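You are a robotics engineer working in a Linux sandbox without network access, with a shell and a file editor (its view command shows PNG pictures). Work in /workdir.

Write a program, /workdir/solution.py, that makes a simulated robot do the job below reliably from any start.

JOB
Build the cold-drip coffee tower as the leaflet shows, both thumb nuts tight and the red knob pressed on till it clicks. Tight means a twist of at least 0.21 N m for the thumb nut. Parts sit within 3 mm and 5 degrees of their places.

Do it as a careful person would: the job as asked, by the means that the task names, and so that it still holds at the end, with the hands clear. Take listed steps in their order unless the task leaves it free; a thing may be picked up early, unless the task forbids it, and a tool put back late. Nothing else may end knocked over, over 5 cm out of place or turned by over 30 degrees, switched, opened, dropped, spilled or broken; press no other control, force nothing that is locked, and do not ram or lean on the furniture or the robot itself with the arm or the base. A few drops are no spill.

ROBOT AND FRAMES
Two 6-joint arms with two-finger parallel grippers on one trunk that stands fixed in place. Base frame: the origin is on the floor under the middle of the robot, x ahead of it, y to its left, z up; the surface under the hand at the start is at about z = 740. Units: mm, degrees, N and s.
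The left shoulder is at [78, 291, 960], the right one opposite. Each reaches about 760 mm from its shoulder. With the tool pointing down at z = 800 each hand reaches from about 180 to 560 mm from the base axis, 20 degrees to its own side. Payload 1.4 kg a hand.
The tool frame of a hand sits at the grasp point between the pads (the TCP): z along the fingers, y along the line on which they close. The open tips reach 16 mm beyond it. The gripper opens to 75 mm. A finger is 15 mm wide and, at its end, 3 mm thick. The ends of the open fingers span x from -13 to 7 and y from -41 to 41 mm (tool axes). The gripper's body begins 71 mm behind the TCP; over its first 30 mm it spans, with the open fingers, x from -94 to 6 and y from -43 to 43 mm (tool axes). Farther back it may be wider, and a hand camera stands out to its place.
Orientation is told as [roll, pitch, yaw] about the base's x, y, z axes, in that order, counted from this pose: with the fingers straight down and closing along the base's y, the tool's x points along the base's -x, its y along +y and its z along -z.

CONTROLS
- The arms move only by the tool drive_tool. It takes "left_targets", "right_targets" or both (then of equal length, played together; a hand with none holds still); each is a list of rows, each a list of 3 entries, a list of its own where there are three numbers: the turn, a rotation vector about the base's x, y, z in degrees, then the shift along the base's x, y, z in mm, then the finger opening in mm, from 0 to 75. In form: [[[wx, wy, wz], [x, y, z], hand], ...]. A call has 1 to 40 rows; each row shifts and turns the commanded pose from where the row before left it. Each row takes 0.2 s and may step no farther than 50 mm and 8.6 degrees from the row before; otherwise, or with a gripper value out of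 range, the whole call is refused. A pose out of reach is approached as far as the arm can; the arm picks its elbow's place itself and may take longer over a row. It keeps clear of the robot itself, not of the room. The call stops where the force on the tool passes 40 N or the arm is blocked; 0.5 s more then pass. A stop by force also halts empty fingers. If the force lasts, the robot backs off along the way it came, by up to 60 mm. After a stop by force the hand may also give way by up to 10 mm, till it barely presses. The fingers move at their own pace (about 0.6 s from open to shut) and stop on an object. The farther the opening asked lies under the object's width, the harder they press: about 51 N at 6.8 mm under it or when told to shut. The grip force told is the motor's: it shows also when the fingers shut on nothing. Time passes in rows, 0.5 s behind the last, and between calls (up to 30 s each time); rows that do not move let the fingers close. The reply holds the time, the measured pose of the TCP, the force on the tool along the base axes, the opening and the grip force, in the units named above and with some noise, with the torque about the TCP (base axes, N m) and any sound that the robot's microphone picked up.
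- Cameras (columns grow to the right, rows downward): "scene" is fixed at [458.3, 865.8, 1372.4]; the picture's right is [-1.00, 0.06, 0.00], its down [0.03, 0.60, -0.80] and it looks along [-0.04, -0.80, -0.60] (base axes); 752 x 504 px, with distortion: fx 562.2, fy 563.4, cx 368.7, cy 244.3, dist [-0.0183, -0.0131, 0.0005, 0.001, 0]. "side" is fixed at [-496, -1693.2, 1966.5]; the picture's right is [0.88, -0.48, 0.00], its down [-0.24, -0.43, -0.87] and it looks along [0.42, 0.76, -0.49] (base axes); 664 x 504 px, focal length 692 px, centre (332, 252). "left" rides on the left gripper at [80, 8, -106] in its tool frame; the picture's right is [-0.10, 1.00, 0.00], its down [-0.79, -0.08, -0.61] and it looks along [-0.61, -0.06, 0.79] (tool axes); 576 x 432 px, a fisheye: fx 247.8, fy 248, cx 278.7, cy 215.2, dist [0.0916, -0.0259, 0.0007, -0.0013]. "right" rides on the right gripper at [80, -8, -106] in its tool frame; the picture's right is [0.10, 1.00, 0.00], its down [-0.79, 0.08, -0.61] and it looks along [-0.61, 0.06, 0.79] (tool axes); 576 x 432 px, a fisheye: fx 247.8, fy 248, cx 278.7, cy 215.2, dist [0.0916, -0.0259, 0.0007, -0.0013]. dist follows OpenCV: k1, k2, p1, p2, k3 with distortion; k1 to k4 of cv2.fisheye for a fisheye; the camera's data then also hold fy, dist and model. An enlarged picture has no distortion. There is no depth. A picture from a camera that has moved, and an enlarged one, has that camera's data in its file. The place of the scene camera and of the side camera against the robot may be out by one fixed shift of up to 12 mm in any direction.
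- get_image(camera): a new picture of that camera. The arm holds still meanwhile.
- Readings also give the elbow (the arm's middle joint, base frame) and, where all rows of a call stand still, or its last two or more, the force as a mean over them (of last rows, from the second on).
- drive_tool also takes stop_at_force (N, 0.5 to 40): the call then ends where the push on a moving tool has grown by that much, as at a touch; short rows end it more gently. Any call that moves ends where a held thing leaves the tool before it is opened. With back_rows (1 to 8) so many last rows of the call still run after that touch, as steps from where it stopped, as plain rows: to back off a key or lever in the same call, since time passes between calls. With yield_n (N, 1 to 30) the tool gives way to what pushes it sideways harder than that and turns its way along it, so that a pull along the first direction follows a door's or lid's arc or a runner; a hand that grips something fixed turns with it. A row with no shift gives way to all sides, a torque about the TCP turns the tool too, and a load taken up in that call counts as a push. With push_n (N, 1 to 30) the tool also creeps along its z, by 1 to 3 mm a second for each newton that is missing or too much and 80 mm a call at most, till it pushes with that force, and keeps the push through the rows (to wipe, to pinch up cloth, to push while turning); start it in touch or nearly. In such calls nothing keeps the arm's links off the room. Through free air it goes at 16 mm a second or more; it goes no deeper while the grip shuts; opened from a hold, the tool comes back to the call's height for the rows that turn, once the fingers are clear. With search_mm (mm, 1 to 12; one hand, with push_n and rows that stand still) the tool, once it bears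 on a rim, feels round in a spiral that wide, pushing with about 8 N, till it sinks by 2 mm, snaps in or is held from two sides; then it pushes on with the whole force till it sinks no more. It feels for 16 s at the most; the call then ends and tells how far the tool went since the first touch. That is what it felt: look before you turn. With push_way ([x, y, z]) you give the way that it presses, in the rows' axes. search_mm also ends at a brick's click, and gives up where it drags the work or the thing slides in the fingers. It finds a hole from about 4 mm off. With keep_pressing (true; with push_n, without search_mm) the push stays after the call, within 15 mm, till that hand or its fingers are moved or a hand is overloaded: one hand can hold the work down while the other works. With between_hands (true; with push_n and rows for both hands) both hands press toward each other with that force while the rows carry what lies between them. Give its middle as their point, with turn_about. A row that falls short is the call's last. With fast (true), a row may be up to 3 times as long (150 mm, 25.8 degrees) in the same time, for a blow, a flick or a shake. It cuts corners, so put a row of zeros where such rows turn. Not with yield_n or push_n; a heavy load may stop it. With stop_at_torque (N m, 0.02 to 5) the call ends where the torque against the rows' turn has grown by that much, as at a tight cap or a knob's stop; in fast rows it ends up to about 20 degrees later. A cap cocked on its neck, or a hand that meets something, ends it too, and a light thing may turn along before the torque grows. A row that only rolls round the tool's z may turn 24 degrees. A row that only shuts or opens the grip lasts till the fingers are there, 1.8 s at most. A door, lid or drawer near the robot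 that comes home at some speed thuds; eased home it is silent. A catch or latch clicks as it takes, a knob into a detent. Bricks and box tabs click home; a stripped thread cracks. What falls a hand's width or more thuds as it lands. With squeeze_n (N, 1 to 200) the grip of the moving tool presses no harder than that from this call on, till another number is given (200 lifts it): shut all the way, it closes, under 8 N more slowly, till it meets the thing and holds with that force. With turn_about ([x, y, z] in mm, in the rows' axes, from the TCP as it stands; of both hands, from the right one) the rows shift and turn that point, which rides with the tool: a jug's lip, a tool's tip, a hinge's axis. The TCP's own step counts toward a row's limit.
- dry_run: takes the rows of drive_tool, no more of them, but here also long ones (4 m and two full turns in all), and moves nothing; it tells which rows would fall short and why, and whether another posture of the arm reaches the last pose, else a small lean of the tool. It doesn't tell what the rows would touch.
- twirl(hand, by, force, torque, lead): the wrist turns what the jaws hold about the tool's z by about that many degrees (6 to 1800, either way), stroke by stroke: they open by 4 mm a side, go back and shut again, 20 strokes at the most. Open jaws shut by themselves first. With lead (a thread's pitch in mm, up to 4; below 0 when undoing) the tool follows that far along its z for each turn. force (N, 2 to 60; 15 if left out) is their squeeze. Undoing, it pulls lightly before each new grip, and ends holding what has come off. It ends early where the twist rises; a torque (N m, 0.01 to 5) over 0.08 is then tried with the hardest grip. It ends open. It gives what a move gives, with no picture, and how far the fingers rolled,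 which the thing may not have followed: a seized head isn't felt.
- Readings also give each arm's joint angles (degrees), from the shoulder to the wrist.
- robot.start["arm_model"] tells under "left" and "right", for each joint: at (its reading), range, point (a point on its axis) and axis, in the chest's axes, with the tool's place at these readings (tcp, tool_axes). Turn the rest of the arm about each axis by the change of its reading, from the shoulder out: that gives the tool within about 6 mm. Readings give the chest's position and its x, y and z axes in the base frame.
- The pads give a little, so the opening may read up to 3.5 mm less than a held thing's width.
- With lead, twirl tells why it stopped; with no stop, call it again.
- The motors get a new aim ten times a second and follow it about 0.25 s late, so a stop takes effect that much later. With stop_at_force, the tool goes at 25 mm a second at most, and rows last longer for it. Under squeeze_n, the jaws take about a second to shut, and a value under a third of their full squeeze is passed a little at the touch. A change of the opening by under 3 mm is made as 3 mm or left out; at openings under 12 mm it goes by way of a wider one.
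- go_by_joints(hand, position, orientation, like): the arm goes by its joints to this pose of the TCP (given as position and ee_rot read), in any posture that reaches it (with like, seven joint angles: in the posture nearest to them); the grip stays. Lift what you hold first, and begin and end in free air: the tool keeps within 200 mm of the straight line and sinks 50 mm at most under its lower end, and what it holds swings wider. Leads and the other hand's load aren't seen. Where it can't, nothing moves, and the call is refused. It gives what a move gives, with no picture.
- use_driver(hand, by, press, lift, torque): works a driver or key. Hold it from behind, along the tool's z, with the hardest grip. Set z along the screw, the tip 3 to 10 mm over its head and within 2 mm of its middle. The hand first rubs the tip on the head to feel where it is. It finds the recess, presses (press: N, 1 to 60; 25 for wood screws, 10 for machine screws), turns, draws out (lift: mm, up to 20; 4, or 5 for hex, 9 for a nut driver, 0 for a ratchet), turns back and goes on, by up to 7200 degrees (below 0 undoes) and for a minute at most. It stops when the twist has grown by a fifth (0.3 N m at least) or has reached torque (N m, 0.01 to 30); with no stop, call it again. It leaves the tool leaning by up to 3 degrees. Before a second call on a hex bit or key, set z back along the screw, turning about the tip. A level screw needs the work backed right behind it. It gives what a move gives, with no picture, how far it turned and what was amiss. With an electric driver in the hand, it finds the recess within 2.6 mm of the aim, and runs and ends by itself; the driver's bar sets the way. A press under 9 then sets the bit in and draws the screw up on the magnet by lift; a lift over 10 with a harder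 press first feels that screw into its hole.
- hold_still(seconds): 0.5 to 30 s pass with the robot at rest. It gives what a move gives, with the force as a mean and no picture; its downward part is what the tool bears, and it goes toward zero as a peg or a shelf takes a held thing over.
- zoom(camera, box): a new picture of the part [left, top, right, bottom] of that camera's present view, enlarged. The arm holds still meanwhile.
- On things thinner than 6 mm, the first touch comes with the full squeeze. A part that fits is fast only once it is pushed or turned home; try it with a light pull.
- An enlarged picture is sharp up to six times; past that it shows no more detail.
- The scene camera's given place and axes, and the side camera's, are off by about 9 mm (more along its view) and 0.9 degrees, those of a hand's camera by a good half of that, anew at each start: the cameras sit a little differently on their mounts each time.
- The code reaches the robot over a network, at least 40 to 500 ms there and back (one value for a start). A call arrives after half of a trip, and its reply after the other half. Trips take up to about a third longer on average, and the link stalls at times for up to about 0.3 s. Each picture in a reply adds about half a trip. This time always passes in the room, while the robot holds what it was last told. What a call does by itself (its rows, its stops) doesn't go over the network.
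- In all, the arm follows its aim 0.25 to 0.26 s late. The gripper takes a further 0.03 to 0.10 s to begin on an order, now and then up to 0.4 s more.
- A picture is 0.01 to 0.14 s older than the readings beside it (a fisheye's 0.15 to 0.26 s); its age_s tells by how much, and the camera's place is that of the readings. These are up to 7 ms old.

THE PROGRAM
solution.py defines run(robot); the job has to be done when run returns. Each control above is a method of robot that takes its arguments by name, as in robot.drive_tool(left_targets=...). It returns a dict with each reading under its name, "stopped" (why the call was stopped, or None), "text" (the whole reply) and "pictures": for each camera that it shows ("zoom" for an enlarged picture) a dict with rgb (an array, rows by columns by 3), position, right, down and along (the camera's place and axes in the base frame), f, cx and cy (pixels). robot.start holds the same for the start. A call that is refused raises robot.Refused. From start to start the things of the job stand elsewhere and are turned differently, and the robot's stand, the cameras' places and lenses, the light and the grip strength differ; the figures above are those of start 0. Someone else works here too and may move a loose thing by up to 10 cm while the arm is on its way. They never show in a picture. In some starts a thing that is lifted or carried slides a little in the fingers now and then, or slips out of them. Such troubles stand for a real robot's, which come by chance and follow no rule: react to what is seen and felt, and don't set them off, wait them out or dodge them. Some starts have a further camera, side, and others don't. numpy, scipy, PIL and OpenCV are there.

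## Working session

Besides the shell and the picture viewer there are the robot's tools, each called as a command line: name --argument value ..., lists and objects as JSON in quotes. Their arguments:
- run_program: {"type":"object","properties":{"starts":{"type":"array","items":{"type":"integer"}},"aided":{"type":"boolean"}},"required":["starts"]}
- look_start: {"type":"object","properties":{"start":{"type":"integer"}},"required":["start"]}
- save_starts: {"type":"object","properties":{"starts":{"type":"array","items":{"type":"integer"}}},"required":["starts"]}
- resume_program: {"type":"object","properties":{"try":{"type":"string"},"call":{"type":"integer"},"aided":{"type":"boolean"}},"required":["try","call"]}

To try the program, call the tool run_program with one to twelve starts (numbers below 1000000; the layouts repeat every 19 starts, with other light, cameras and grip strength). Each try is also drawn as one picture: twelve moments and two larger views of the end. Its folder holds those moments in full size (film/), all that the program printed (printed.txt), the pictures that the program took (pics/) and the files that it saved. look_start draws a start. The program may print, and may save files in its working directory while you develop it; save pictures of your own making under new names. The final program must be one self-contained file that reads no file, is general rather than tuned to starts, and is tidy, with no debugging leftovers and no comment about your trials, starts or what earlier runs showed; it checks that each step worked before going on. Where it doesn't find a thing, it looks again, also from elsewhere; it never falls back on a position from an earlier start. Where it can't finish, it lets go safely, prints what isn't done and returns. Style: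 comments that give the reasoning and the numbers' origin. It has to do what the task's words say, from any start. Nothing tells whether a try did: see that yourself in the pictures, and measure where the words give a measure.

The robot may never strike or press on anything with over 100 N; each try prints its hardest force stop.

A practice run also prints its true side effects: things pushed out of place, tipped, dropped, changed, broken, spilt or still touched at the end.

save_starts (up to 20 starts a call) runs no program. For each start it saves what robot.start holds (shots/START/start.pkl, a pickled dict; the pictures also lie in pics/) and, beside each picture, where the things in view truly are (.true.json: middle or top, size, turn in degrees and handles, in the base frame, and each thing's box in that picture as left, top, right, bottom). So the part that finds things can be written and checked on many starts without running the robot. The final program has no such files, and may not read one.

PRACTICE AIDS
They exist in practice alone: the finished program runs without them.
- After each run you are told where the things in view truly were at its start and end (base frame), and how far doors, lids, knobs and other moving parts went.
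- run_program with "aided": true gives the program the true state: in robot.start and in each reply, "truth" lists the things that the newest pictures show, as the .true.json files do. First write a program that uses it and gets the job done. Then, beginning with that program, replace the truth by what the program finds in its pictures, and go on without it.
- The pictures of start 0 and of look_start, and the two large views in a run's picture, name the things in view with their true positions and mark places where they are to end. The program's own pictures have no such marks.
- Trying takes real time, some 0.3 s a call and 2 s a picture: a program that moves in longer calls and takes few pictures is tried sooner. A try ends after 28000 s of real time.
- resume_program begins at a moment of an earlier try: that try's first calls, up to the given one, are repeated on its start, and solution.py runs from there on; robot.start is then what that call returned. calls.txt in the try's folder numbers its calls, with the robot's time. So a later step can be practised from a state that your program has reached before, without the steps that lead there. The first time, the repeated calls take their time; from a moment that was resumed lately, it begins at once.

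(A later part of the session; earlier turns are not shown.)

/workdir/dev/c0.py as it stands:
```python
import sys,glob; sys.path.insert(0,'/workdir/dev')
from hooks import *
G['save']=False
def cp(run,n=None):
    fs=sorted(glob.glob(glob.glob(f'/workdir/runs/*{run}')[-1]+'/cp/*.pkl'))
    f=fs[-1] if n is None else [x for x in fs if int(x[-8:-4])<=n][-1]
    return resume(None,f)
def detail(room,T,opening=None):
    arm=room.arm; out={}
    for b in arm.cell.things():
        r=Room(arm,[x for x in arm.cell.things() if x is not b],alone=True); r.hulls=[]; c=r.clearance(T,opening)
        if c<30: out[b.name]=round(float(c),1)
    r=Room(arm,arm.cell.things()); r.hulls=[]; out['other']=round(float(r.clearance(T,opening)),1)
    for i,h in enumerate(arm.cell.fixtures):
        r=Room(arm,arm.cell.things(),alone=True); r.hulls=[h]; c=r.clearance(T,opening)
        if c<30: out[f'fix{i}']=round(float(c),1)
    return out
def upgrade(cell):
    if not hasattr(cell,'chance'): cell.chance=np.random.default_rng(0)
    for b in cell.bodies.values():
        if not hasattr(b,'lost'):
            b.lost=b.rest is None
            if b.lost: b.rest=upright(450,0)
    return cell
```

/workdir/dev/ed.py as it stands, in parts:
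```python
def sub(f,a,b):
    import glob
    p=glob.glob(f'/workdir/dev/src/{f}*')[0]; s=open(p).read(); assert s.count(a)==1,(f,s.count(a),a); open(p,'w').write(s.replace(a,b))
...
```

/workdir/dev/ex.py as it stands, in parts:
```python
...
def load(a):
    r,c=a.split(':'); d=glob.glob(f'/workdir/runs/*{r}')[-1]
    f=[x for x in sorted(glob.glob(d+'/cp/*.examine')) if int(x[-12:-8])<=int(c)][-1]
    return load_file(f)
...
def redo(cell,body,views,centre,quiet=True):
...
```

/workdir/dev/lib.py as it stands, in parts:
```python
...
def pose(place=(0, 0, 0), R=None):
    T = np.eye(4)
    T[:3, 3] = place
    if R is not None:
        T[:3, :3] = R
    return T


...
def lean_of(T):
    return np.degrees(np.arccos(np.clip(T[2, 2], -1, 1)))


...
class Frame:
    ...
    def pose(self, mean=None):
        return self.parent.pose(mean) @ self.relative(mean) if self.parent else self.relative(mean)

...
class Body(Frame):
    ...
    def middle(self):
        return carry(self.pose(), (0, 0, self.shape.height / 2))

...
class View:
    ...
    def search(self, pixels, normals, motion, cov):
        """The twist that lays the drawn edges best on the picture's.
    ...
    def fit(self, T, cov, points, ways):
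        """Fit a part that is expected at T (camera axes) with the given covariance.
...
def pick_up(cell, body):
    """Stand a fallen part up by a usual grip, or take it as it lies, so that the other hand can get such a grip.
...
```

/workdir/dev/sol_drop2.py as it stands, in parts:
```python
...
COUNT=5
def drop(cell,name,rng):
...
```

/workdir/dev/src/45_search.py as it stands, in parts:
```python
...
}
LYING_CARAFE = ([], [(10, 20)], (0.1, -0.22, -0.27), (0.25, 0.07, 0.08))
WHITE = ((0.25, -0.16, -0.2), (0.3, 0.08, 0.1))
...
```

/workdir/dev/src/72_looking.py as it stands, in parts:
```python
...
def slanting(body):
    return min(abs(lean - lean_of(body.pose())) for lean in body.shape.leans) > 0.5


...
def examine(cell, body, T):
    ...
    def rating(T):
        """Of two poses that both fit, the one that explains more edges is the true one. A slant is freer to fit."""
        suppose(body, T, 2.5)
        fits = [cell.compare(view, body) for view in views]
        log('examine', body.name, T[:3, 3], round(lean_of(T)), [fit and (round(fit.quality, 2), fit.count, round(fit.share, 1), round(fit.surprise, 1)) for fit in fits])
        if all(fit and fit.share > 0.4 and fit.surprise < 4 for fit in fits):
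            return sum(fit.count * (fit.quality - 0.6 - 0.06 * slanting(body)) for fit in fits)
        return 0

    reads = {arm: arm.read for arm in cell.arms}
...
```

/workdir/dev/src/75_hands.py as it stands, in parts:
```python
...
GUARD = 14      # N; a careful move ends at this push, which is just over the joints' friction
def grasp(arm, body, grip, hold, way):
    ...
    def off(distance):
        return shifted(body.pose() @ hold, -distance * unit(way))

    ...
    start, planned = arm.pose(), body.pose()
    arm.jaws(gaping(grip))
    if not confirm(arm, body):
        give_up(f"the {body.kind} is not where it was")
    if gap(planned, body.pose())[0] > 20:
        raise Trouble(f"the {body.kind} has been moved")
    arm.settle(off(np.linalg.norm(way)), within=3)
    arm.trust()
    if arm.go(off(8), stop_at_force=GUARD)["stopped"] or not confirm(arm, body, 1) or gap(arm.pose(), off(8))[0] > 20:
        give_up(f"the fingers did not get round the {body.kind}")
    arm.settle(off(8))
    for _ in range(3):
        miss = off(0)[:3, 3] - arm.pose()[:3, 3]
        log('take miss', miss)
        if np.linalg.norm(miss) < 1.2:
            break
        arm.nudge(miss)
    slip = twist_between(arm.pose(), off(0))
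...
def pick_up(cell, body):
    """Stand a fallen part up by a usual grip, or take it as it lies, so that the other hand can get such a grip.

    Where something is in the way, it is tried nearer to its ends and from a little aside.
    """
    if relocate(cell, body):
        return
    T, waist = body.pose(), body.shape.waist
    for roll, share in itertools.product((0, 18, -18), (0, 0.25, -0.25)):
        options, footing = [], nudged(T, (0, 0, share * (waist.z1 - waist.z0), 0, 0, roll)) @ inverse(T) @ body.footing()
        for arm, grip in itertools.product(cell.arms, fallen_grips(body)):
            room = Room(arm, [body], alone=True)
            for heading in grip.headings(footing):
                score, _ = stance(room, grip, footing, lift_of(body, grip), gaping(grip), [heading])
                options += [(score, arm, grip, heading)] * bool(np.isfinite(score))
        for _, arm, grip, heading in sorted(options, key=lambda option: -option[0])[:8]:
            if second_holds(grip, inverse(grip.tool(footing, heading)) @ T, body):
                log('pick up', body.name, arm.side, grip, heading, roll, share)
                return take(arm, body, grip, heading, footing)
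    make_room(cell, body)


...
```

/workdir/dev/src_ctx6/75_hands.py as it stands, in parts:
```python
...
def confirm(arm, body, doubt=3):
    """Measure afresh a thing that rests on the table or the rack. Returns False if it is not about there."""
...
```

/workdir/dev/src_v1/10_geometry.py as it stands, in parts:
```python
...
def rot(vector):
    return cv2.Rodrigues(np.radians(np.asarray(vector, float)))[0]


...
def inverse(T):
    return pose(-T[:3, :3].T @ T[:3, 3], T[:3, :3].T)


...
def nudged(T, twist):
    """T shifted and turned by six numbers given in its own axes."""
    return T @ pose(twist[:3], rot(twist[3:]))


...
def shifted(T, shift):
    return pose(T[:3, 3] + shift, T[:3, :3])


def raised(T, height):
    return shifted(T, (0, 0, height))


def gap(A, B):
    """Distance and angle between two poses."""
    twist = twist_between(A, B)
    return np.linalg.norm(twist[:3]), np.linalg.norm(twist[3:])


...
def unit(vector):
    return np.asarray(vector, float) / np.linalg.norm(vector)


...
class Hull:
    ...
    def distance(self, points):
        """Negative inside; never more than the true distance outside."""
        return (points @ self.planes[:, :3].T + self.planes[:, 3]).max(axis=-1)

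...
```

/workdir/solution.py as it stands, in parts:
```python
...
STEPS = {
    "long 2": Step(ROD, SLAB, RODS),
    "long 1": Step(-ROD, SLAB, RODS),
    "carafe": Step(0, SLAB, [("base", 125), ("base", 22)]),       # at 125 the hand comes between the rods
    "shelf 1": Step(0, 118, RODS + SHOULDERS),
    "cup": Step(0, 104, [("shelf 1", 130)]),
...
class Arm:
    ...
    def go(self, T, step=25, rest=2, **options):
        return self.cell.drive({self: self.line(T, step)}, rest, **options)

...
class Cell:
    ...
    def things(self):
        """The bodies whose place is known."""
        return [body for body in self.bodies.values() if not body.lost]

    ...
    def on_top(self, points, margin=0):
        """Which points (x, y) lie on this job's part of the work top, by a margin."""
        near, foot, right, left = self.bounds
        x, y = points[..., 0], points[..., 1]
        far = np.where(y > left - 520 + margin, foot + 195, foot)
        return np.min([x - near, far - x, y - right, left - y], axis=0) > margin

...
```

```bash
cd /workdir/dev; cat > exm.sh <<'E'
python3 exr.py "$@" -a -v | sed 's/np.float64//g; s/np.int64//g; s/[()]//g' | python3 -c "
import sys,re
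best={}
for l in sys.stdin:
    if l.startswith('examine'):
        m=re.search(r'\] (\d+) \[(.*)\]',l); lean=int(m[1])
        if 'None' in m[2]: continue
        v=[float(x) for x in m[2].split(',')]; fs=[v[i:i+4] for i in range(0,len(v),4)]
        r=sum(f[1]*(f[0]-.6) for f in fs); q=sum(f[0] for f in fs)/len(fs)
        if lean not in best or r>best[lean][0]: best[lean]=(round(r),round(q,2),int(sum(f[1] for f in fs)))
    else:
        print(l.strip()[:78],sorted(best.items(),key=lambda x:-x[1][0])[:3]); best={}
"
E
sh exm.sh nut; sh exm.sh lid disc collar
```

```text
032_start0:795 nut 2 found True off 14 lean 0 true 0  [497.  90. 747.] [(0, (139, 0.97, 375)), (180, (7, 0.61, 474)), (90, (-77, 0.4, 371))]
032_start30:1288 nut 2 found True off 9 lean 0 true 0  [ 420. -121.  747.] [(0, (133, 0.98, 351)), (180, (-27, 0.54, 498)), (90, (-87, 0.38, 372))]
032_start30:1623 nut 2 found True off 9 lean 0 true 0  [ 421. -122.  747.] [(0, (134, 0.98, 353)), (180, (-30, 0.54, 502)), (90, (-88, 0.38, 380))]
032_start30:1956 nut 2 found True off 9 lean 0 true 0  [ 421. -119.  747.] [(0, (132, 0.98, 348)), (180, (-44, 0.51, 493)), (90, (-67, 0.42, 363))]
032_start30:2307 nut 2 found True off 8 lean 0 true 0  [ 422. -120.  747.] [(0, (138, 0.97, 373)), (180, (-28, 0.54, 474)), (90, (-102, 0.33, 367))]
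043_start38:786 nut 2 found True off 10 lean 0 true 0  [587. 454. 747.] [(0, (133, 0.98, 350)), (180, (-17, 0.56, 498)), (90, (-76, 0.41, 379))]
043_start50:732 nut 1 found True off 9 lean 0 true 0  [306. 329. 747.] [(0, (134, 0.98, 353)), (180, (0, 0.6, 502)), (90, (-55, 0.46, 383))]
045_start60:65 nut 2 found True off 50 lean 179 true 0 XX [328.  40. 748.] [(180, (153, 0.91, 502)), (0, (86, 0.84, 352)), (90, (-90, 0.38, 392))]
045_start64:118 nut 1 found True off 182 lean 46 true 0 XX [471. 261. 754.] [(45, (129, 0.97, 348)), (60, (83, 0.84, 336)), (30, (68, 0.79, 352))]
045_start64:238 nut 2 found True off 1 lean 180 true 180  [431. 280. 748.] [(180, (138, 0.88, 503)), (0, (49, 0.74, 352)), (90, (-55, 0.44, 383))]
045_start65:95 nut 2 found True off 15 lean 0 true 0 XX [177. 189. 747.] [(0, (102, 0.97, 273)), (180, (-8, 0.58, 386)), (90, (-42, 0.45, 279))]
045_start66:103 nut 2 found True off 5 lean 180 true 180  [363. 109. 748.] [(180, (117, 0.83, 496)), (0, (95, 0.87, 350)), (90, (-67, 0.41, 360))]
9 of 12 []
032_start30:670 collar found True off 14 lean 0 true 0 XX [ 341. -309.  748.] [(0, (266, 0.86, 1024)), (180, (-74, 0.52, 929)), (90, (-352, 0.24, 1006))]
032_start31:60 disc found True off 9 lean 0 true 0  [304. -47. 749.] [(0, (281, 0.93, 850)), (180, (-123, 0.42, 668)), (90, (-295, 0.26, 864))]
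037_start5:549 collar found True off 4 lean 0 true 0  [456.  -5. 749.] [(0, (314, 0.91, 1030)), (180, (-80, 0.52, 936)), (90, (-385, 0.24, 1081))]
039_start18:550 collar found True off 4 lean 0 true 0  [ 333. -231.  749.] [(0, (302, 0.89, 1043)), (180, (-171, 0.42, 951)), (90, (-391, 0.21, 1025))]
039_start18:1085 lid found True off 3 lean 0 true 0  [466.  -3. 748.] [(0, (235, 0.86, 903)), (180, (-123, 0.42, 701)), (90, (-357, 0.22, 964))]
039_start27:1085 lid found True off 8 lean 0 true 0  [464.  57. 748.] [(0, (184, 0.8, 898)), (180, (-73, 0.49, 696)), (90, (-251, 0.29, 807))]
043_start32:99 lid found True off 8 lean 0 true 0  [381. 272. 749.] [(0, (236, 0.86, 891)), (180, (-125, 0.42, 697)), (90, (-291, 0.26, 882))]
043_start43:1022 lid found True off 3 lean 0 true 0  [301. 249. 749.] [(0, (239, 0.88, 869)), (180, (-106, 0.46, 718)), (90, (-335, 0.22, 880))]
045_start66:146 disc found True off 5 lean 22 true 23  [404. 190. 760.] [(30, (226, 0.89, 794)), (15, (220, 0.88, 784)), (150, (-75, 0.49, 723))]
8 of 9 []
```

```bash
cd /workdir/dev; python3 - <<'E'
from ed import *
sub('72_looking.py','''        if all(fit and fit.share > 0.4 and fit.surprise < 4 for fit in fits):
            return sum(fit.count * (fit.quality - 0.6 - 0.06 * slanting(body)) for fit in fits)
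        return 0
''','''        if not all(fit and fit.share > 0.4 and fit.surprise < 4 for fit in fits):
            return 0
        count = sum(fit.count for fit in fits)
        quality = sum(fit.count * fit.quality for fit in fits) / count - 0.06 * slanting(body)
        return count * (quality - 0.5) * (quality > 0.6)
''')
sub('45_search.py','LYING_CARAFE = ([], [(10, 20)], (0.1, -0.22, -0.27), (0.25, 0.07, 0.08))','LYING_CARAFE = ([], [(10, 20)], (0.4, -0.18, -0.2), (0.35, 0.08, 0.1))')
E
python3 build.py; cat sol_drop2.py; sed -n 1,50p src/45_search.py; (PART=0 python3 exr.py > /tmp/a0 & PART=1 python3 exr.py > /tmp/a1; wait; cat /tmp/a0 /tmp/a1)
```

```text
"""practice only: let parts fall near the edges of other things, and recover them"""
import sys,os; sys.path.insert(0,'/workdir/dev')
from hooks import *
import hooks
COUNT=5
def drop(cell,name,rng):
    body=cell.bodies[name]
    plan=Planner(cell,body).best(body.pose(),body.pose())
    if plan is None: raise Trouble('no plan')
    take(plan.arm,body,plan.grip,plan.take); arm=plan.arm; room=Room(arm,[body],alone=True)
    others=[o for o in cell.things() if o is not body and o.shape.slab and o.parent is None]
    for _ in range(20000):
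        x,y,z,heading,tx,ty=rng.uniform((310,-300,790,-60,-12,-12),(560,350,930,60,12,12))
        d=min(o.distance(np.array([x,y])) for o in others)
        if not 0<d<max(body.shape.radius*.8,20) and not (body.shape.slab and 0<d<50): continue
        T=arm.placing(upright(x,y,yaw_of(body.pose()),z),arm.bearing(np.array([x,y]))+heading); T=pose(T[:3,3],rot((tx,ty,0))@T[:3,:3])
        if arm.leeway(arm.solve(T))>8 and cell.on_top(np.array([x,y]),50) and room.clearance(T,75,body.balls(body.relative()))>15: break
    else: raise Trouble('no drop place')
    bring(arm,T); log('dropping',name,body.middle(),lean_of(body.pose()),d)
    arm.held=None; arm.jaws(min(75,arm.grip.width+12)); body.lose(); cell.call('hold_still',seconds=2)
_ex=lib.examine
def examine(cell,body,T):
    G['ex']=G.get('ex',0)+1
    if G['ex']>7: raise Trouble('test limit')
    return _ex(cell,body,T)
lib.examine=examine
_seek=lib.seek
def seek(cell,body):
    G['ex']=0; return _seek(cell,body)
lib.seek=seek
def run(robot):
    start=int(os.getcwd().split('start')[-1]); rng=np.random.default_rng(start)
    def job(robot):
        cell=Cell(robot); survey(cell); G['verbose']=1
        cell.site=cell.bodies['base'].pose()
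        for name in rng.permutation([n for n in STEPS if n!='valve'])[:COUNT]:
            name=str(name)
            try: drop(cell,name,rng)
            except Trouble as e:
                lib.log('TROUBLE',name,'drop',e)
                if not cell.bodies[name].lost and not any(a.held for a in cell.arms): continue
            for i in range(2):
                checkpoint(cell,name)
                try:
                    tidy(cell,name); b=cell.bodies[name]
                    if lean_of(b.pose())>4 or b.pose()[2,3]>TABLE+5:
                        if not relocate(cell,b): make_room(cell,b); raise Trouble('room made')
                    lib.log('DONE',name,cell.bodies[name].middle()); break
                except Trouble as e: lib.log('TROUBLE',name,e)
            else:
                lib.log('TROUBLE',name,'GIVEN UP')
                if any(a.held for a in cell.arms): return
                for b in cell.bodies.values():
                    if b.lost: b.put(None,upright(900,900),ON_TABLE)
                    elif b.fallen(): b.fallen=bool; return
    lib.run=job
    dev_run(robot,raw=False)
# ---------------------------------------------------------------------------
# Finding things: pictures are laid flat on level planes, where a standing
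# part shows as circles of known size and height round a known colour.
# ---------------------------------------------------------------------------

# Per kind: circles (radius, height); rings on which its colour is sampled; that colour as log
# brightness, red over green and green over blue, each against the wooden top; and its spread.
SIGNS = {
    "base": ([(32.5, 20), (29.6, 20)], [(24, 18), (42, 18)], (0.2, -0.16, -0.2), (0.3, 0.08, 0.1)),
    "shelf": ([(19.7, 12)], [(24, 12)], (-0.43, 0.05, -0.08), (0.25, 0.08, 0.1)),
    "long": ([(9, 110)], [(2, 42), (2, 78)], (-0.88, -0.14, -0.24), (0.3, 0.1, 0.12)),
    "short": ([(9, 80)], [(2, 28), (2, 64)], (-0.62, 0.17, 0.8), (0.35, 0.12, 0.3)),
    "carafe": ([(28.1, 39), (28.1, 57.5), (27, 74)], [(28, 50)], (-0.08, -0.04, -0.03), (0.25, 0.07, 0.08)),
    "cup": ([(28.4, 54), (28.4, 64)], [(28, 58)], (-0.2, 0.18, -0.11), (0.3, 0.17, 0.08)),
    "reservoir": ([(28.4, 64), (28.4, 76)], [(28, 70)], (-0.15, -0.23, -0.36), (0.3, 0.13, 0.18)),
    "mesh": ([(24, 3), (20, 3), (6.3, 28)], [(15, 3)], (-0.2, -0.18, -0.24), (0.25, 0.08, 0.1)),
    "disc": ([(27.5, 16), (3.5, 16)], [(23, 16), (7, 16)], (0.03, -0.14, -0.19), (0.3, 0.08, 0.1)),
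    "collar": ([(27.5, 16), (15.5, 16)], [(22, 16)], (0.28, -0.15, -0.18), (0.3, 0.08, 0.1)),
    "lid": ([(27.5, 16), (5.3, 16)], [(22, 16), (12, 16)], (-0.57, -0.19, -0.23), (0.25, 0.08, 0.1)),
    "nut": ([(14, 12), (4.5, 12)], [(10, 12)], (-0.25, 0.05, 0.5), (0.35, 0.08, 0.2)),
    "knob": ([(12, 12)], [(7, 12)], (-0.35, 0.55, -0.25), (0.3, 0.25, 0.12)),
    "valve": ([], [(1, 40), (1, 80)], (-0.15, -0.17, -0.22), (0.35, 0.1, 0.12)),
}
LYING_CARAFE = ([], [(10, 20)], (0.4, -0.18, -0.2), (0.35, 0.08, 0.1))
WHITE = ((0.25, -0.16, -0.2), (0.3, 0.08, 0.1))


def tint(colour):
    return np.stack([colour.mean(axis=-1), colour[..., 0] - colour[..., 1], colour[..., 1] - colour[..., 2]], axis=-1)


def wood_tint(view):
    """The tint of the top, which is the one large warm area; or None if it hardly shows."""
    tints = tint(view.image()[::6, ::6]).reshape(-1, 3)
    wood = tints[np.abs(tints[:, 1] + tints[:, 2] - 0.55) < 0.27]
    return np.median(wood, axis=0) if len(wood) > 50 else None


def likeness(tints, expected, spread):
    return np.exp(-0.5 * (((tints - expected) / spread) ** 2).mean(axis=-1))


class Search:
    """Scores from 0 to 1, over a grid on the table, for kinds of part standing there."""

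    STEP = 1.5

    def __init__(self, kinds, x0=140, x1=780, y0=-660, y1=660):
        self.grid = np.stack(np.meshgrid(np.arange(x0, x1, self.STEP), np.arange(y0, y1, self.STEP)), axis=-1)
        # Per kind, over the views: the best score, the sum of scores and their number.
037_start13:182 long 1 found True off 14 lean 0 true 0 XX [515. 385. 800.]
043_start55:480 short 2 found False off 29 lean 90 true 0 XX [578.  55. 759.]
045_start62:225 carafe found False off 22 lean 55 true 90 XX [214. 179. 784.]
045_start64:118 nut 1 found True off 182 lean 46 true 0 XX [471. 261. 754.]
045_start65:95 nut 2 found True off 15 lean 0 true 0 XX [177. 189. 747.]
32 of 37
032_start30:670 collar found True off 14 lean 0 true 0 XX [ 341. -309.  748.]
045_start60:65 nut 2 found True off 50 lean 179 true 0 XX [328.  40. 748.]
045_start62:201 carafe found False off 33 lean 72 true 90 XX [219. 155. 778.]
34 of 37
```

```bash
cd /workdir/dev; python3 ex.py 045_start62:201 045_start62:225 045_start67:138 | sed 's/np.float64//g; s/np.int64//g' | awk '!/^examine/ || /\((0\.[5-9]|1\.)/' | cut -c1-150
```

```text
045_start62:201 carafe [199.64 173.44 768.1 ] [([228.0, 185.0, 768.0], 90)]
examine carafe [253.46 151.08 766.63] 72 [((0.45), (430), (1.0), (1.4)), ((0.23), (130), (0.3), (5.1))]
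examine carafe [253.46 191.58 766.63] 72 [((0.57), (459), (1.0), (1.3)), ((0.44), (122), (0.3), (4.3))]
examine carafe [262.95 186.37 768.1 ] 90 [((0.64), (301), (0.9), (0.5)), ((0.35), (82), (0.2), (5.9))]
examine carafe [238.25 185.55 762.94] 55 [((0.18), (476), (1.0), (3.9)), ((0.49), (168), (0.3), (3.3))]
examine carafe [224.29 135.53 762.94] 55 [((0.37), (437), (1.0), (3.3)), ((0.33), (169), (0.5), (2.1))]
examine carafe [257.14 147.61 768.1 ] 90 [((0.27), (270), (1.0), (3.3)), ((0.21), (59), (0.1), (2.3))]
examine carafe [252.25 149.47 767.05] 75 [((0.36), (430), (1.0), (3.4)), ((0.28), (107), (0.2), (4.2))]
examine carafe [254.75 181.97 767.05] 75 [((0.35), (450), (1.0), (2.9)), ((0.44), (114), (0.2), (2.9))]
examine carafe [236.79 191.89 801.25] 120 [((0.36), (355), (1.0), (1.7)), ((0.21), (119), (0.4), (1.8))]
examine carafe [239.27 181.69 764.25] 60 [((0.29), (475), (1.0), (5.5)), ((0.56), (153), (0.3), (2.5))]
examine carafe [181.98 194.54 786.2 ] 105 [((0.46), (340), (0.9), (2.6)), ((0.48), (132), (0.4), (4.5))]
  -> False [218.51 155.16 778.06] 72 5.5
045_start62:225 carafe [235.91 190.01 778.06] [([228.0, 185.0, 768.0], 90)]
examine carafe [244.27 179.24 762.94] 55 [((0.54), (404), (1.0), (1.0)), ((0.52), (326), (0.7), (4.3))]
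examine carafe [257.71 129.35 766.63] 72 [((0.29), (428), (1.0), (1.8)), ((0.3), (351), (0.9), (4.9))]
examine carafe [261.72 184.95 768.1 ] 90 [((0.65), (287), (0.9), (1.8)), ((0.51), (150), (0.3), (6.2))]
examine carafe [244.24 213.99 762.94] 55 [((0.45), (372), (0.9), (2.4)), ((0.28), (321), (0.7), (5.9))]
examine carafe [256.73 184.15 766.63] 72 [((0.16), (405), (0.9), (3.7)), ((0.23), (275), (0.6), (4.1))]
examine carafe [264.41 202.01 740.  ] 0 [((0.28), (501), (0.9), (1.8)), ((0.22), (404), (0.9), (3.8))]
examine carafe [233.55 182.67 768.1 ] 90 [((0.25), (305), (1.0), (4.8)), ((0.28), (250), (0.8), (6.1))]
examine carafe [245.12 180.35 764.25] 60 [((0.41), (292), (1.0), (2.0)), ((0.46), (304), (0.6), (3.4))]
examine carafe [245.12 212.85 764.25] 60 [((0.44), (321), (0.9), (2.1)), ((0.29), (310), (0.6), (5.5))]
examine carafe [270.02 226.47 801.25] 120 [((0.32), (347), (1.0), (2.2)), ((0.24), (282), (0.9), (3.2))]
examine carafe [250.36 207.35 786.2 ] 105 [((0.23), (346), (1.0), (4.8)), ((0.29), (301), (1.0), (1.6))]
examine carafe [251.04 129.87 767.05] 75 [((0.27), (431), (1.0), (3.4)), ((0.18), (217), (0.9), (4.5))]
examine carafe [301.91 187.67 766.63] 72 [((0.2), (439), (1.0), (3.7)), ((0.47), (356), (0.9), (2.5))]
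examine carafe [288.8  186.03 762.94] 55 [((0.16), (462), (1.0), (4.9)), ((0.36), (350), (1.0), (1.3))]
examine carafe [305.37 188.82 768.1 ] 90 [((0.39), (235), (0.9), (2.7)), ((0.38), (307), (0.8), (4.0))]
examine carafe [292.51 189.77 764.25] 60 [((0.18), (458), (1.0), (4.4)), ((0.45), (349), (0.9), (1.5))]
examine carafe [226.79 194.92 801.25] 120 [((0.22), (359), (1.0), (4.6)), ((0.57), (266), (0.9), (3.9))]
examine carafe [304.07 190.38 767.05] 75 [((0.23), (421), (1.0), (4.2)), ((0.49), (354), (0.9), (2.3))]
examine carafe [236.42 170.67 754.  ] 30 [((0.24), (443), (1.0), (3.4)), ((0.4), (372), (0.9), (2.1))]
examine carafe [231.42 210.67 754.  ] 30 [((0.26), (515), (0.9), (5.7)), ((0.42), (351), (0.8), (2.7))]
  -> False [213.96 179.49 784.16] 55 8.2
045_start67:138 carafe [506.66 257.23 768.1 ] [([497.0, 260.0, 773.0], 80)]
examine carafe [511.02 246.68 778.1 ] 90 [((0.26), (271), (0.8), (2.5)), ((0.34), (314), (0.9), (4.7))]
examine carafe [536.39 298.35 768.1 ] 90 [((0.54), (267), (0.8), (1.5)), ((0.33), (433), (1.0), (3.0))]
examine carafe [529.09 244.29 762.94] 55 [((0.36), (428), (1.0), (4.3)), ((0.25), (452), (1.0), (2.8))]
examine carafe [501.45 234.07 766.63] 72 [((0.81), (462), (1.0), (4.0)), ((0.75), (286), (1.0), (4.1))]
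examine carafe [492.38 293.78 776.63] 72 [((0.26), (311), (0.9), (2.1)), ((0.2), (346), (1.0), (4.6))]
examine carafe [548.59 201.36 772.94] 55 [((0.29), (285), (0.8), (4.7)), ((0.2), (434), (0.9), (6.2))]
examine carafe [524.66 276.73 824.  ] 180 [((0.22), (391), (0.7), (2.4)), ((0.17), (382), (0.8), (5.2))]
examine carafe [520.45 301.17 786.2 ] 105 [((0.61), (343), (1.0), (2.3)), ((0.65), (432), (1.0), (3.2))]
examine carafe [507.35 257.97 811.25] 120 [((0.34), (224), (0.8), (2.6)), ((0.15), (334), (0.9), (5.6))]
examine carafe [508.27 296.19 801.25] 120 [((0.48), (378), (1.0), (3.5)), ((0.36), (304), (1.0), (3.2))]
examine carafe [502.33 296.86 796.2 ] 105 [((0.32), (304), (0.8), (3.7)), ((0.2), (333), (0.9), (6.1))]
examine carafe [543.19 206.31 774.25] 60 [((0.23), (328), (0.9), (5.3)), ((0.2), (456), (1.0), (5.4))]
examine carafe [497.06 226.88 768.1 ] 90 [((0.64), (355), (0.8), (3.0)), ((0.7), (341), (1.0), (3.2))]
examine carafe [496.49 225.57 766.63] 72 [((0.81), (463), (1.0), (2.5)), ((0.79), (292), (1.0), (2.6))]
examine carafe [536.41 264.11 762.94] 55 [((0.22), (440), (1.0), (3.7)), ((0.4), (439), (1.0), (1.9))]
examine carafe [520.12 279.62 774.78] 55 [((0.25), (462), (1.0), (3.7)), ((0.25), (539), (1.0), (2.3))]
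examine carafe [492.47 262.68 776.63] 72 [((0.15), (222), (0.8), (3.7)), ((0.19), (293), (0.8), (2.5))]
examine carafe [498.08 263.76 778.1 ] 90 [((0.24), (265), (0.8), (4.5)), ((0.22), (266), (0.8), (3.7))]
examine carafe [497.51 225.9  767.05] 75 [((0.81), (457), (1.0), (1.5)), ((0.79), (294), (1.0), (1.4))]
examine carafe [522.7  264.83 759.8 ] 45 [((0.21), (453), (1.0), (4.6)), ((0.44), (459), (1.0), (1.0))]
examine carafe [481.52 247.07 801.25] 120 [((0.26), (334), (1.0), (2.2)), ((0.31), (375), (1.0), (3.2))]
examine carafe [502.22 230.81 764.25] 60 [((0.71), (482), (1.0), (5.0)), ((0.32), (337), (1.0), (3.8))]
examine carafe [490.45 239.83 786.2 ] 105 [((0.26), (263), (1.0), (3.7)), ((0.34), (359), (1.0), (2.5))]
  -> True [508.04 259.83 773.88] 80 8.9
```

View /workdir/pics/m.png

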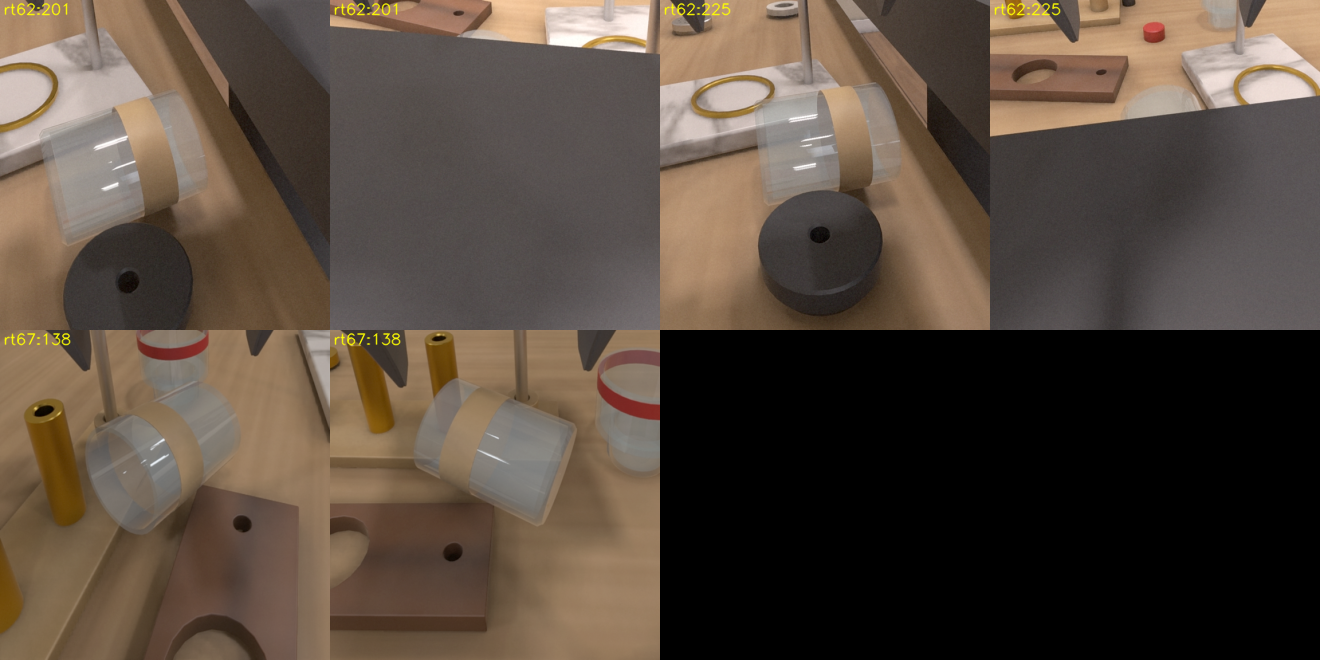

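```bash
cd /workdir/dev; cat pk.py; echo ------; cat mt.py; echo -----; sed -n 18,200p src/70_plan.py
```

```text
from ex import *
G['verbose']=0
for a in sys.argv[1:]:
    cell,body,views,centre,truth=load(a); ok=redo(cell,body,views,centre); F=body.footing()
    print(a,body.name,ok,body.middle(),round(lean_of(body.pose())),'posture',body.posture(),'yaw',round(yaw_of(F)))
    for arm,grip in itertools.product(cell.arms,fallen_grips(body)):
        room=Room(arm,[body],alone=True)
        for h in grip.headings(F):
            T=grip.tool(F,h); lw=[round(arm.leeway(arm.solve(grip.lifted(T,z)))) for z in (4,lift_of(body,grip))]
            if min(lw)>2:
                sc,_=stance(room,grip,F,lift_of(body,grip),gaping(grip),[h])
                print('  ',arm.side,grip.tilt,round(h),lw,round(sc,1),detail(room,grip.lifted(T,4),gaping(grip)) if not np.isfinite(sc) else len(second_holds(grip,inverse(T)@body.pose(),body)))
------
from c0 import *
import time
for r in sys.argv[1:]:
    cell,tag,_=cp(r); giver=[a for a in cell.arms if a.held][0]; body=giver.held; taker=cell.other(giver)
    t=time.time(); holds=second_holds(giver.grip,body.relative(),body); print(r,giver.side,giver.grip,len(holds),round(time.time()-t,1),[(round(h[0],1),h[1].tilt) for h in holds])
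    draws = cell.chance.uniform((330, -300, 850, -130, -10, -120), (580, 300, 1100, 30, 120, 120), (3000, 6)); n=[0,0,0,0]; t=time.time()
    for x, y, z, heading, tilt, roll in draws:
        T = pose((x, y, z), attitude(giver.sign * heading, tilt) @ rot((0, 0, roll)))
        leeway = giver.leeway(giver.solve(T))
        if leeway > 10:
            n[0]+=1
            for score, grip, hold in holds:
                least = min(leeway, taker.leeway(taker.chain.angles(T @ body.relative() @ hold)[0]))
                if least > 12:
                    n[1]+=1
                    taking = T @ body.relative() @ hold
                    rooms = [Room(arm, [body], alone=True) for arm in (giver, taker)]
                    rooms[0].balls = np.vstack([rooms[0].balls, taker.chain.balls(taker.chain.angles(taking)[0])])
                    if all(room.rate([at, at @ pose((0, 0, -STANDOFF))]) > 15 for room, at in zip(rooms, (T, taking))):
                        n[2]+=1
                        if n[2]<12: print('  ',np.array([x,y,z,heading,tilt,roll]).round(),round(least),round(tower_gap(cell.site,T[:2,3])))
    print(n,time.time()-t)
-----
    def lifted(self, T, height):
        """The tool pose T, so much higher. A hand that leans back rises along its fingers, away from the robot."""
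        return shifted(T, height * T[:3, 2] / T[2, 2]) if self.tilt < 0 else raised(T, height)

    def headings(self, part):
        if self.turn is None:
            return np.arange(-135, 136, 15)
        return wrapped(yaw_of(part) + self.turn + np.array([0, 180]))


def grips(tilts, *rest):
    return [Grip(tilt, *rest) for tilt in tilts]


# Grips in order of preference. Tilting the hand lengthens its reach, and the camera under it sets
# the limit. A long spacer needs 65 degrees for the hand to pass beside the rod; at 27 the hand just
# fits between the rods over a shelf; a nut is turned about the upright hand's axis.
TIPS, PADS = (1.5, 0, 12), (-3, 0, 3)       # pad points for flat parts and for tall ones
GRIPS = {
    "long": grips((68, 74), 73, PADS, 18),
    "short": grips((45, 35, 55, 25, 68), 45, PADS, 18),
    "carafe": grips((25, 15), 60, PADS, 56),
    "cup": grips((45, 55, 35), 44, PADS, 56),
    "reservoir": grips((45, 55, 35, 25), 52, PADS, 56),
    "mesh": grips((24, 32), 19, TIPS, 13),
    "disc": grips((35, 42), 8.5, TIPS, 56),
    "collar": grips((30, 40, 15), 8.5, TIPS, 56),
    "lid": grips((32, 42), 8.5, TIPS, 56),
    "valve": grips((45, 55, 35), 77, (-1, 0, 7), 8),
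    "knob": grips((25, 35, 42), 3, TIPS, 24),
    "nut": grips((0,), 4.5, (0, 0, 12), 28),
    "shelf": grips((27,), 2.5, TIPS, 56, (0, 0), 0),
}
# Further grips that only serve to bring a part within reach: flat ones for far parts, and ones that
# lean back for parts close to the robot. A shelf can also be held between its middle hole and one end.
ANY_TILT = (20, 5, 42, 48, -10, -22)
FETCH = {
    "long": grips((50, 35, 20), 73, PADS, 18),
    "carafe": grips((40, 55, 65, 0, -15), 55, PADS, 56),
    "cup": grips((20, 5, 65, -15), 44, PADS, 56),
    "reservoir": grips((10, 65, -15), 52, PADS, 56),
    "mesh": grips((45, 10, 55, -10, -22), 19, TIPS, 13),
    "disc": grips(ANY_TILT, 8.5, TIPS, 56),
    "collar": grips(ANY_TILT, 8.5, TIPS, 56),
    "lid": grips(ANY_TILT, 8.5, TIPS, 56),
    "knob": grips(ANY_TILT, 3, TIPS, 24),
    "nut": grips(ANY_TILT, 4.5, TIPS, 28),
    "shelf": grips(ANY_TILT, 2.5, TIPS, 56, (0, 0), 0) + grips((42,), 2.5, TIPS, 56, (-40, 0), 0)
    + [Grip(tilt, 2.5, TIPS, 62, (0, side * 49), 90) for tilt in ANY_TILT for side in (1, -1)],
}


def usual_grips(body):
    return GRIPS[body.kind] + FETCH.get(body.kind, [])


def fallen_grips(body):
    """Grips across the waist of a part that lies or stands on its head, with the fingertips 7 mm past its middle."""
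    waist, lean = body.shape.waist, body.posture()
    middle = carry(body.shape.resting(lean), (0, 0, waist.middle))[2]
    return grips((*ANY_TILT, 32), max(middle - 7, 1), TIPS, 2 * waist.radius, (0, 0), None if lean == 180 else 0)


Plan = collections.namedtuple("Plan", "score arm grip take give")       # take and give are headings
STANDOFF = 65       # mm along its fingers from which one hand closes in on the other


def gaping(grip):
    """The opening with which to come down over a part: 9 mm a side, where the gripper has as much."""
    return min(OPEN, grip.width + 18)


def stance(room, grip, part, rise, opening, headings=None):
    """The best heading from which to hold a part at this pose and on its way up by rise, with its score.

    Gaps count up to 14 mm. The lowest pose is rated 4 mm up, as the fingertips are meant to come that
    close to what the part stands on. The highest needs 7 mm, as the hand gets there before it has looked.
    Postures near a joint's limit or with a bent wrist count less.
    """
    arm, options = room.arm, []
    heights = np.linspace(4, rise, int(rise / 35) + 2)
    for heading in headings or grip.headings(part):
        poses = [grip.lifted(grip.tool(part, heading), height) for height in heights]
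        angles = np.array([arm.solve(T) for T in (poses[0], poses[-1])])
        leeway = min(map(arm.leeway, angles))
        if leeway > 2:
            ease = -30 / leeway - np.abs(angles[:, 4]).max() / 25 - np.abs(angles[:, 5]).max() / 90
            options.append((ease, heading, poses))
    best = (-np.inf, None)
    for ease, heading, poses in sorted(options, key=lambda option: -option[0]):
        if ease + 14 < best[0]:
            break
        gaps = []
        for T in poses:
            gaps.append(min(room.clearance(T, opening), 14))
            if gaps[-1] < (7 if T is poses[-1] else 0.5):
                break
        else:
            best = max(best, (ease + (np.mean(gaps) + min(gaps)) / 2, heading))
    return best


def lift_of(body, grip):
    """How far over its grip the hand waits, and lifts the part: the fingertips clear its top by 25 mm."""
    if body.fallen():       # the fingertips go some 7 mm past its middle
        return (body.middle() - body.footing()[:3, 3])[2] + 32
    return max(body.shape.height - grip.tip, 10) + 25


class Planner:
    """Rates the ways to take one part from pose to pose, with the other arm thought out of the way."""

    def __init__(self, cell, body):
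        self.cell, self.body, self.known = cell, body, {}
        self.rooms = [Room(arm, [body], alone=True) for arm in cell.arms]

    def stance(self, room, grip, part, rise):
        key = (room.arm.side, grip, part.tobytes(), rise)
            opening = grip.width + 6 if rise else gaping(grip)
            self.known[key] = stance(room, grip, part, rise or lift_of(self.body, grip), opening)

    def best(self, start, goal, rise=None):
        """The best plan, or None. A rise is given for a place on the tower, and limits the grips."""
        plans, choice = [], GRIPS[self.body.kind] if rise else usual_grips(self.body)
        for room, (rank, grip) in itertools.product(self.rooms, enumerate(choice)):
            taking, take = self.stance(room, grip, start, None)
            if take is not None:
                giving, give = self.stance(room, grip, goal, rise)
                if give is not None:
                    crossing = max(0, -room.arm.sign * start[1, 3], -room.arm.sign * goal[1, 3]) / 100
                    plans.append(Plan(taking + giving - 0.3 * rank - crossing, room.arm, grip, take, give))
        return max(plans, key=lambda plan: plan.score, default=None)


def second_holds(grip, in_hand, body):
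    """How the other hand can take a part that is held so: as score, grip and its tool pose in the part's axes."""
    holds, own = [], hand_balls(grip.width, 6)
    for (rank, other), spin in itertools.product(enumerate(usual_grips(body)), range(0, 360, 15)):
        hold = other.tool(np.eye(4), spin)
        T, gaps = in_hand @ hold, [8]
        # The other hand comes in open, and this one leaves open, each along its own fingers.
        for coming, leaving in ((0, 0), (12, 0), (30, 0), (0, 1), (0, 12), (0, 30)):
            between_hands = inverse(T @ pose((0, 0, -coming))) @ pose((0, 0, -leaving))
            balls = carry_balls(between_hands, hand_balls(grip.width + 8, 6) if leaving else own)
            gaps.append(hand_gap(other.width if leaving else gaping(other), balls))
            if gaps[-1] < 2:
                break
        else:
            holds.append((min(gaps) - 0.2 * rank, other, hold))
    return sorted(holds, key=lambda each: -each[0])[:25]


def meeting(giver):
    """A low place over free ground for both hands to meet: the giver's tool pose, the taker's grip and its hold."""
    cell, body, taker = giver.cell, giver.held, giver.cell.other(giver)
    holds, options = second_holds(giver.grip, body.relative(), body), []
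    # Only about one in 200 of these places, headings, tilts and rolls suits both arms.
    draws = cell.chance.uniform((340, -250, 850, -120, 0, -120), (570, 250, 1080, 15, 115, 120), (3000, 6))
    for x, y, z, heading, tilt, roll in draws:
        T = pose((x, y, z), attitude(giver.sign * heading, tilt) @ rot((0, 0, roll)))
        leeway = giver.leeway(giver.solve(T))
        if leeway > 10 and tower_gap(cell.site, T[:2, 3]) > 40:
            for score, grip, hold in holds:
                least = min(leeway, taker.leeway(taker.chain.angles(T @ body.relative() @ hold)[0]))
                if least > 12:
                    options.append((score - 60 / least - z / 60, T, grip, hold))
    for _, T, grip, hold in sorted(options, key=lambda option: -option[0]):
        taking = T @ body.relative() @ hold
        rooms = [Room(arm, [body], alone=True) for arm in (giver, taker)]
        rooms[0].balls = np.vstack([rooms[0].balls, taker.chain.balls(taker.chain.angles(taking)[0])])
        if all(room.rate([at, at @ pose((0, 0, -STANDOFF))]) > 15 for room, at in zip(rooms, (T, taking))):
            return T, grip, hold
    raise Trouble(f"the hands find no way to pass the {body.kind}")


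def tower_gap(site, points):
    """How far points of the table lie outside the ground that the tower and the low hands round it need."""
    return slab_distance((190, 150), site, points + (20, 0))


def free_spots(cell, body, near, avoid):
```

```bash
cd /workdir/dev; cat > pk2.py <<'E'
from ex import *
import time
G['verbose']=0
class Did(Exception): pass
def fake_take(arm,body,grip,heading,footing=None):
    raise Did(f"take {body.name} {arm.side} tilt {grip.tilt} tip {grip.tip:.1f} heading {heading:.0f} {'usual' if footing is None else 'fallen'}")
lib.take=fake_take; lib.log=lambda *a:None
for a in sys.argv[1:]:
    cell,body,views,centre,truth=load(a); ok=redo(cell,body,views,centre); t=time.time()
    try: pick_up(cell,body); r='?'
    except (Did,Trouble) as e: r=repr(e)
    print(a,body.name,ok,body.middle().round(),round(lean_of(body.pose())),r,round(time.time()-t,1))
E
python3 pk2.py 045_start63:146 045_start64:118 045_start64:299 045_start67:138 045_start63:104 045_start61:61 045_start62:308 045_start65:121 045_start64:61 045_start67:60 045_start66:103 045_start62:63; python3 ex.py -n 045_start63:146 045_start64:118 045_start64:299 045_start63:104 >/dev/null
```

```text
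045_start63:146 short 1 True [ 432. -152.  750.] 89 Did('take short 1 right tilt -10 tip 2.0 heading 119 fallen') 1.4
045_start64:118 nut 1 True [471. 261. 754.] 46 Did('take nut 1 left tilt 0 tip 4.5 heading -15 usual') 1.3
045_start64:299 cup True [509. -31. 769.] 68 Did('take cup right tilt 55 tip 44.0 heading -75 usual') 0.8
045_start67:138 carafe True [508. 260. 774.] 80 Did('take carafe left tilt -22 tip 31.8 heading -116 fallen') 1.4
045_start63:104 short 1 True [381. 268. 760.] 91 Did('take short 1 left tilt 5 tip 2.0 heading -15 fallen') 0.8
045_start61:61 reservoir True [331.  81. 776.] 102 Did('take reservoir right tilt -10 tip 21.4 heading -31 fallen') 0.9
045_start62:308 long 1 True [386. 357. 761.] 89 Did('take long 1 left tilt 68 tip 73.0 heading 60 usual') 0.4
045_start65:121 long 1 True [513. 100. 748.] 91 Did('take long 1 right tilt 48 tip 2.0 heading 87 fallen') 0.8
045_start64:61 short 2 True [386. 147. 749.] 91 Did('take short 2 right tilt 48 tip 2.0 heading 63 fallen') 0.9
045_start67:60 mesh True [252.  26. 753.] 125 Did('take mesh left tilt -10 tip 13.4 heading -9 fallen') 1.1
045_start66:103 nut 2 True [363. 109. 748.] 180 Did('take nut 2 left tilt 5 tip 1.0 heading -30 fallen') 1.3
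045_start62:63 cup True [458.  98. 773.] 180 Did('take cup right tilt 48 tip 13.0 heading 45 fallen') 1.4
```

View /workdir/pics/m.png

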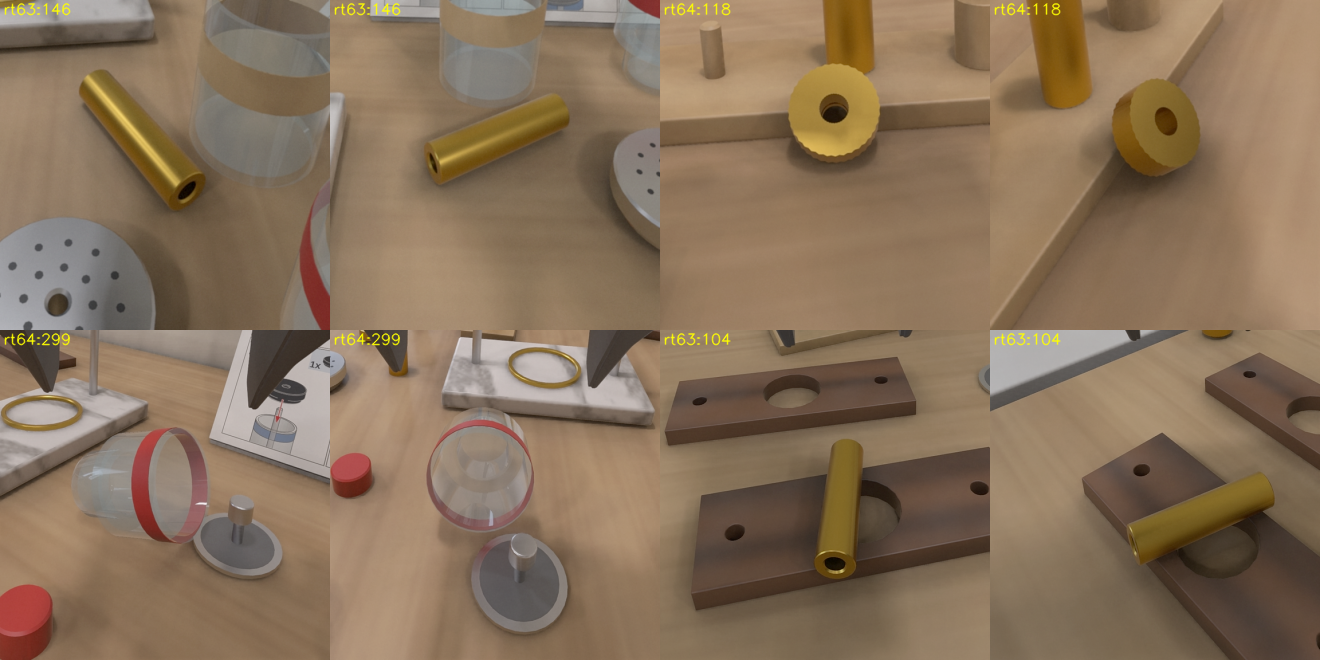

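```bash
cd /workdir/dev; grep -n "def unit" -A3 src/10_geometry.py; python3 - <<'E'
from ed import *
sub('70_plan.py','''        """The tool pose T, so much higher. A hand that leans back rises along its fingers, away from the robot."""
        return shifted(T, height * T[:3, 2] / T[2, 2]) if self.tilt < 0 else raised(T, height)
''','''        """The tool pose T, so much higher.

        A hand that leans back rises along its fingers, away from the robot; one with slanting jaws along its pads.
        """
        if self.tilt < 0 and T[2, 2] < -0.8:
            return shifted(T, height * T[:3, 2] / T[2, 2])
        return shifted(T, height * unit((0, 0, 1) - T[:3, 1] * T[2, 1] * (abs(T[2, 1]) > 0.1)))
''')
sub('75_hands.py','''        options, footing = [], nudged(T, (0, 0, share * (waist.z1 - waist.z0), 0, 0, roll)) @ inverse(T) @ body.footing()
''','''        options, along = [], share * (waist.z1 - waist.z0)
        footing = nudged(T, (0, 0, along, 0, 0, roll)) @ inverse(T) @ body.footing()
''')
sub('75_hands.py','''    if arm.go(off(8), stop_at_force=GUARD)["stopped"] or not confirm(arm, body, 1) or gap(arm.pose(), off(8))[0] > 20:
''','''    if arm.go(off(8), stop_at_force=GUARD)["stopped"] or not confirm(arm, body, 1) or gap(arm.pose(), off(8))[0] > 20:
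''')
E
python3 build.py; awk 'length>120 && !/log\(/ {print FILENAME": "FNR": "length}' src/*.py;  python3 pk2.py 045_start64:118 045_start64:299 045_start62:308; python3 - <<'E'
s=open('/workdir/dev/sol_drop2.py').read()
s=s.replace("def drop(cell,name,rng):","def drop(cell,name,rng,wild=False):")
s=s.replace("        d=min(o.distance","        if wild: tx,ty=rng.uniform(-130,130,2); z+=40\n        if wild and np.hypot(tx,ty)<60: continue\n        d=min(o.distance")
s=s.replace("        if not 0<d<max(","        if wild:\n            if min(o.distance(np.array([x,y])) for o in cell.things() if o is not body)<35 or not cell.on_top(np.array([x,y]),130): continue\n        elif not 0<d<max(")
s=s.replace("T=pose(T[:3,3],rot((tx,ty,0))@T[:3,:3])","T=pose((x,y,z),rot((tx,ty,0)))@pose((-x,-y,-z))@T")
s=s.replace("        for name in rng.permutation([n for n in STEPS if n!='valve'])[:COUNT]:","        wild=start>=200\n        for name in rng.permutation(['lid','disc','collar','mesh','carafe','knob','nut 1'] if wild else [n for n in STEPS if n!='valve'])[:COUNT]:")
s=s.replace("try: drop(cell,name,rng)","try: drop(cell,name,rng,wild)")
open('/workdir/dev/sol_drop2.py','w').write(s)
E
cp sol_drop2.py ../solution.py
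```

```text
79:def unit(vector):
80-    return np.asarray(vector, float) / np.linalg.norm(vector)
81-
82-
045_start64:118 nut 1 True [471. 261. 754.] 46 Did('take nut 1 left tilt 0 tip 4.5 heading -15 usual') 1.4
045_start64:299 cup True [509. -31. 769.] 68 Did('take cup right tilt 55 tip 44.0 heading -75 usual') 0.7
045_start62:308 long 1 True [386. 357. 761.] 89 Did('take long 1 left tilt 68 tip 73.0 heading 45 usual') 0.4
```

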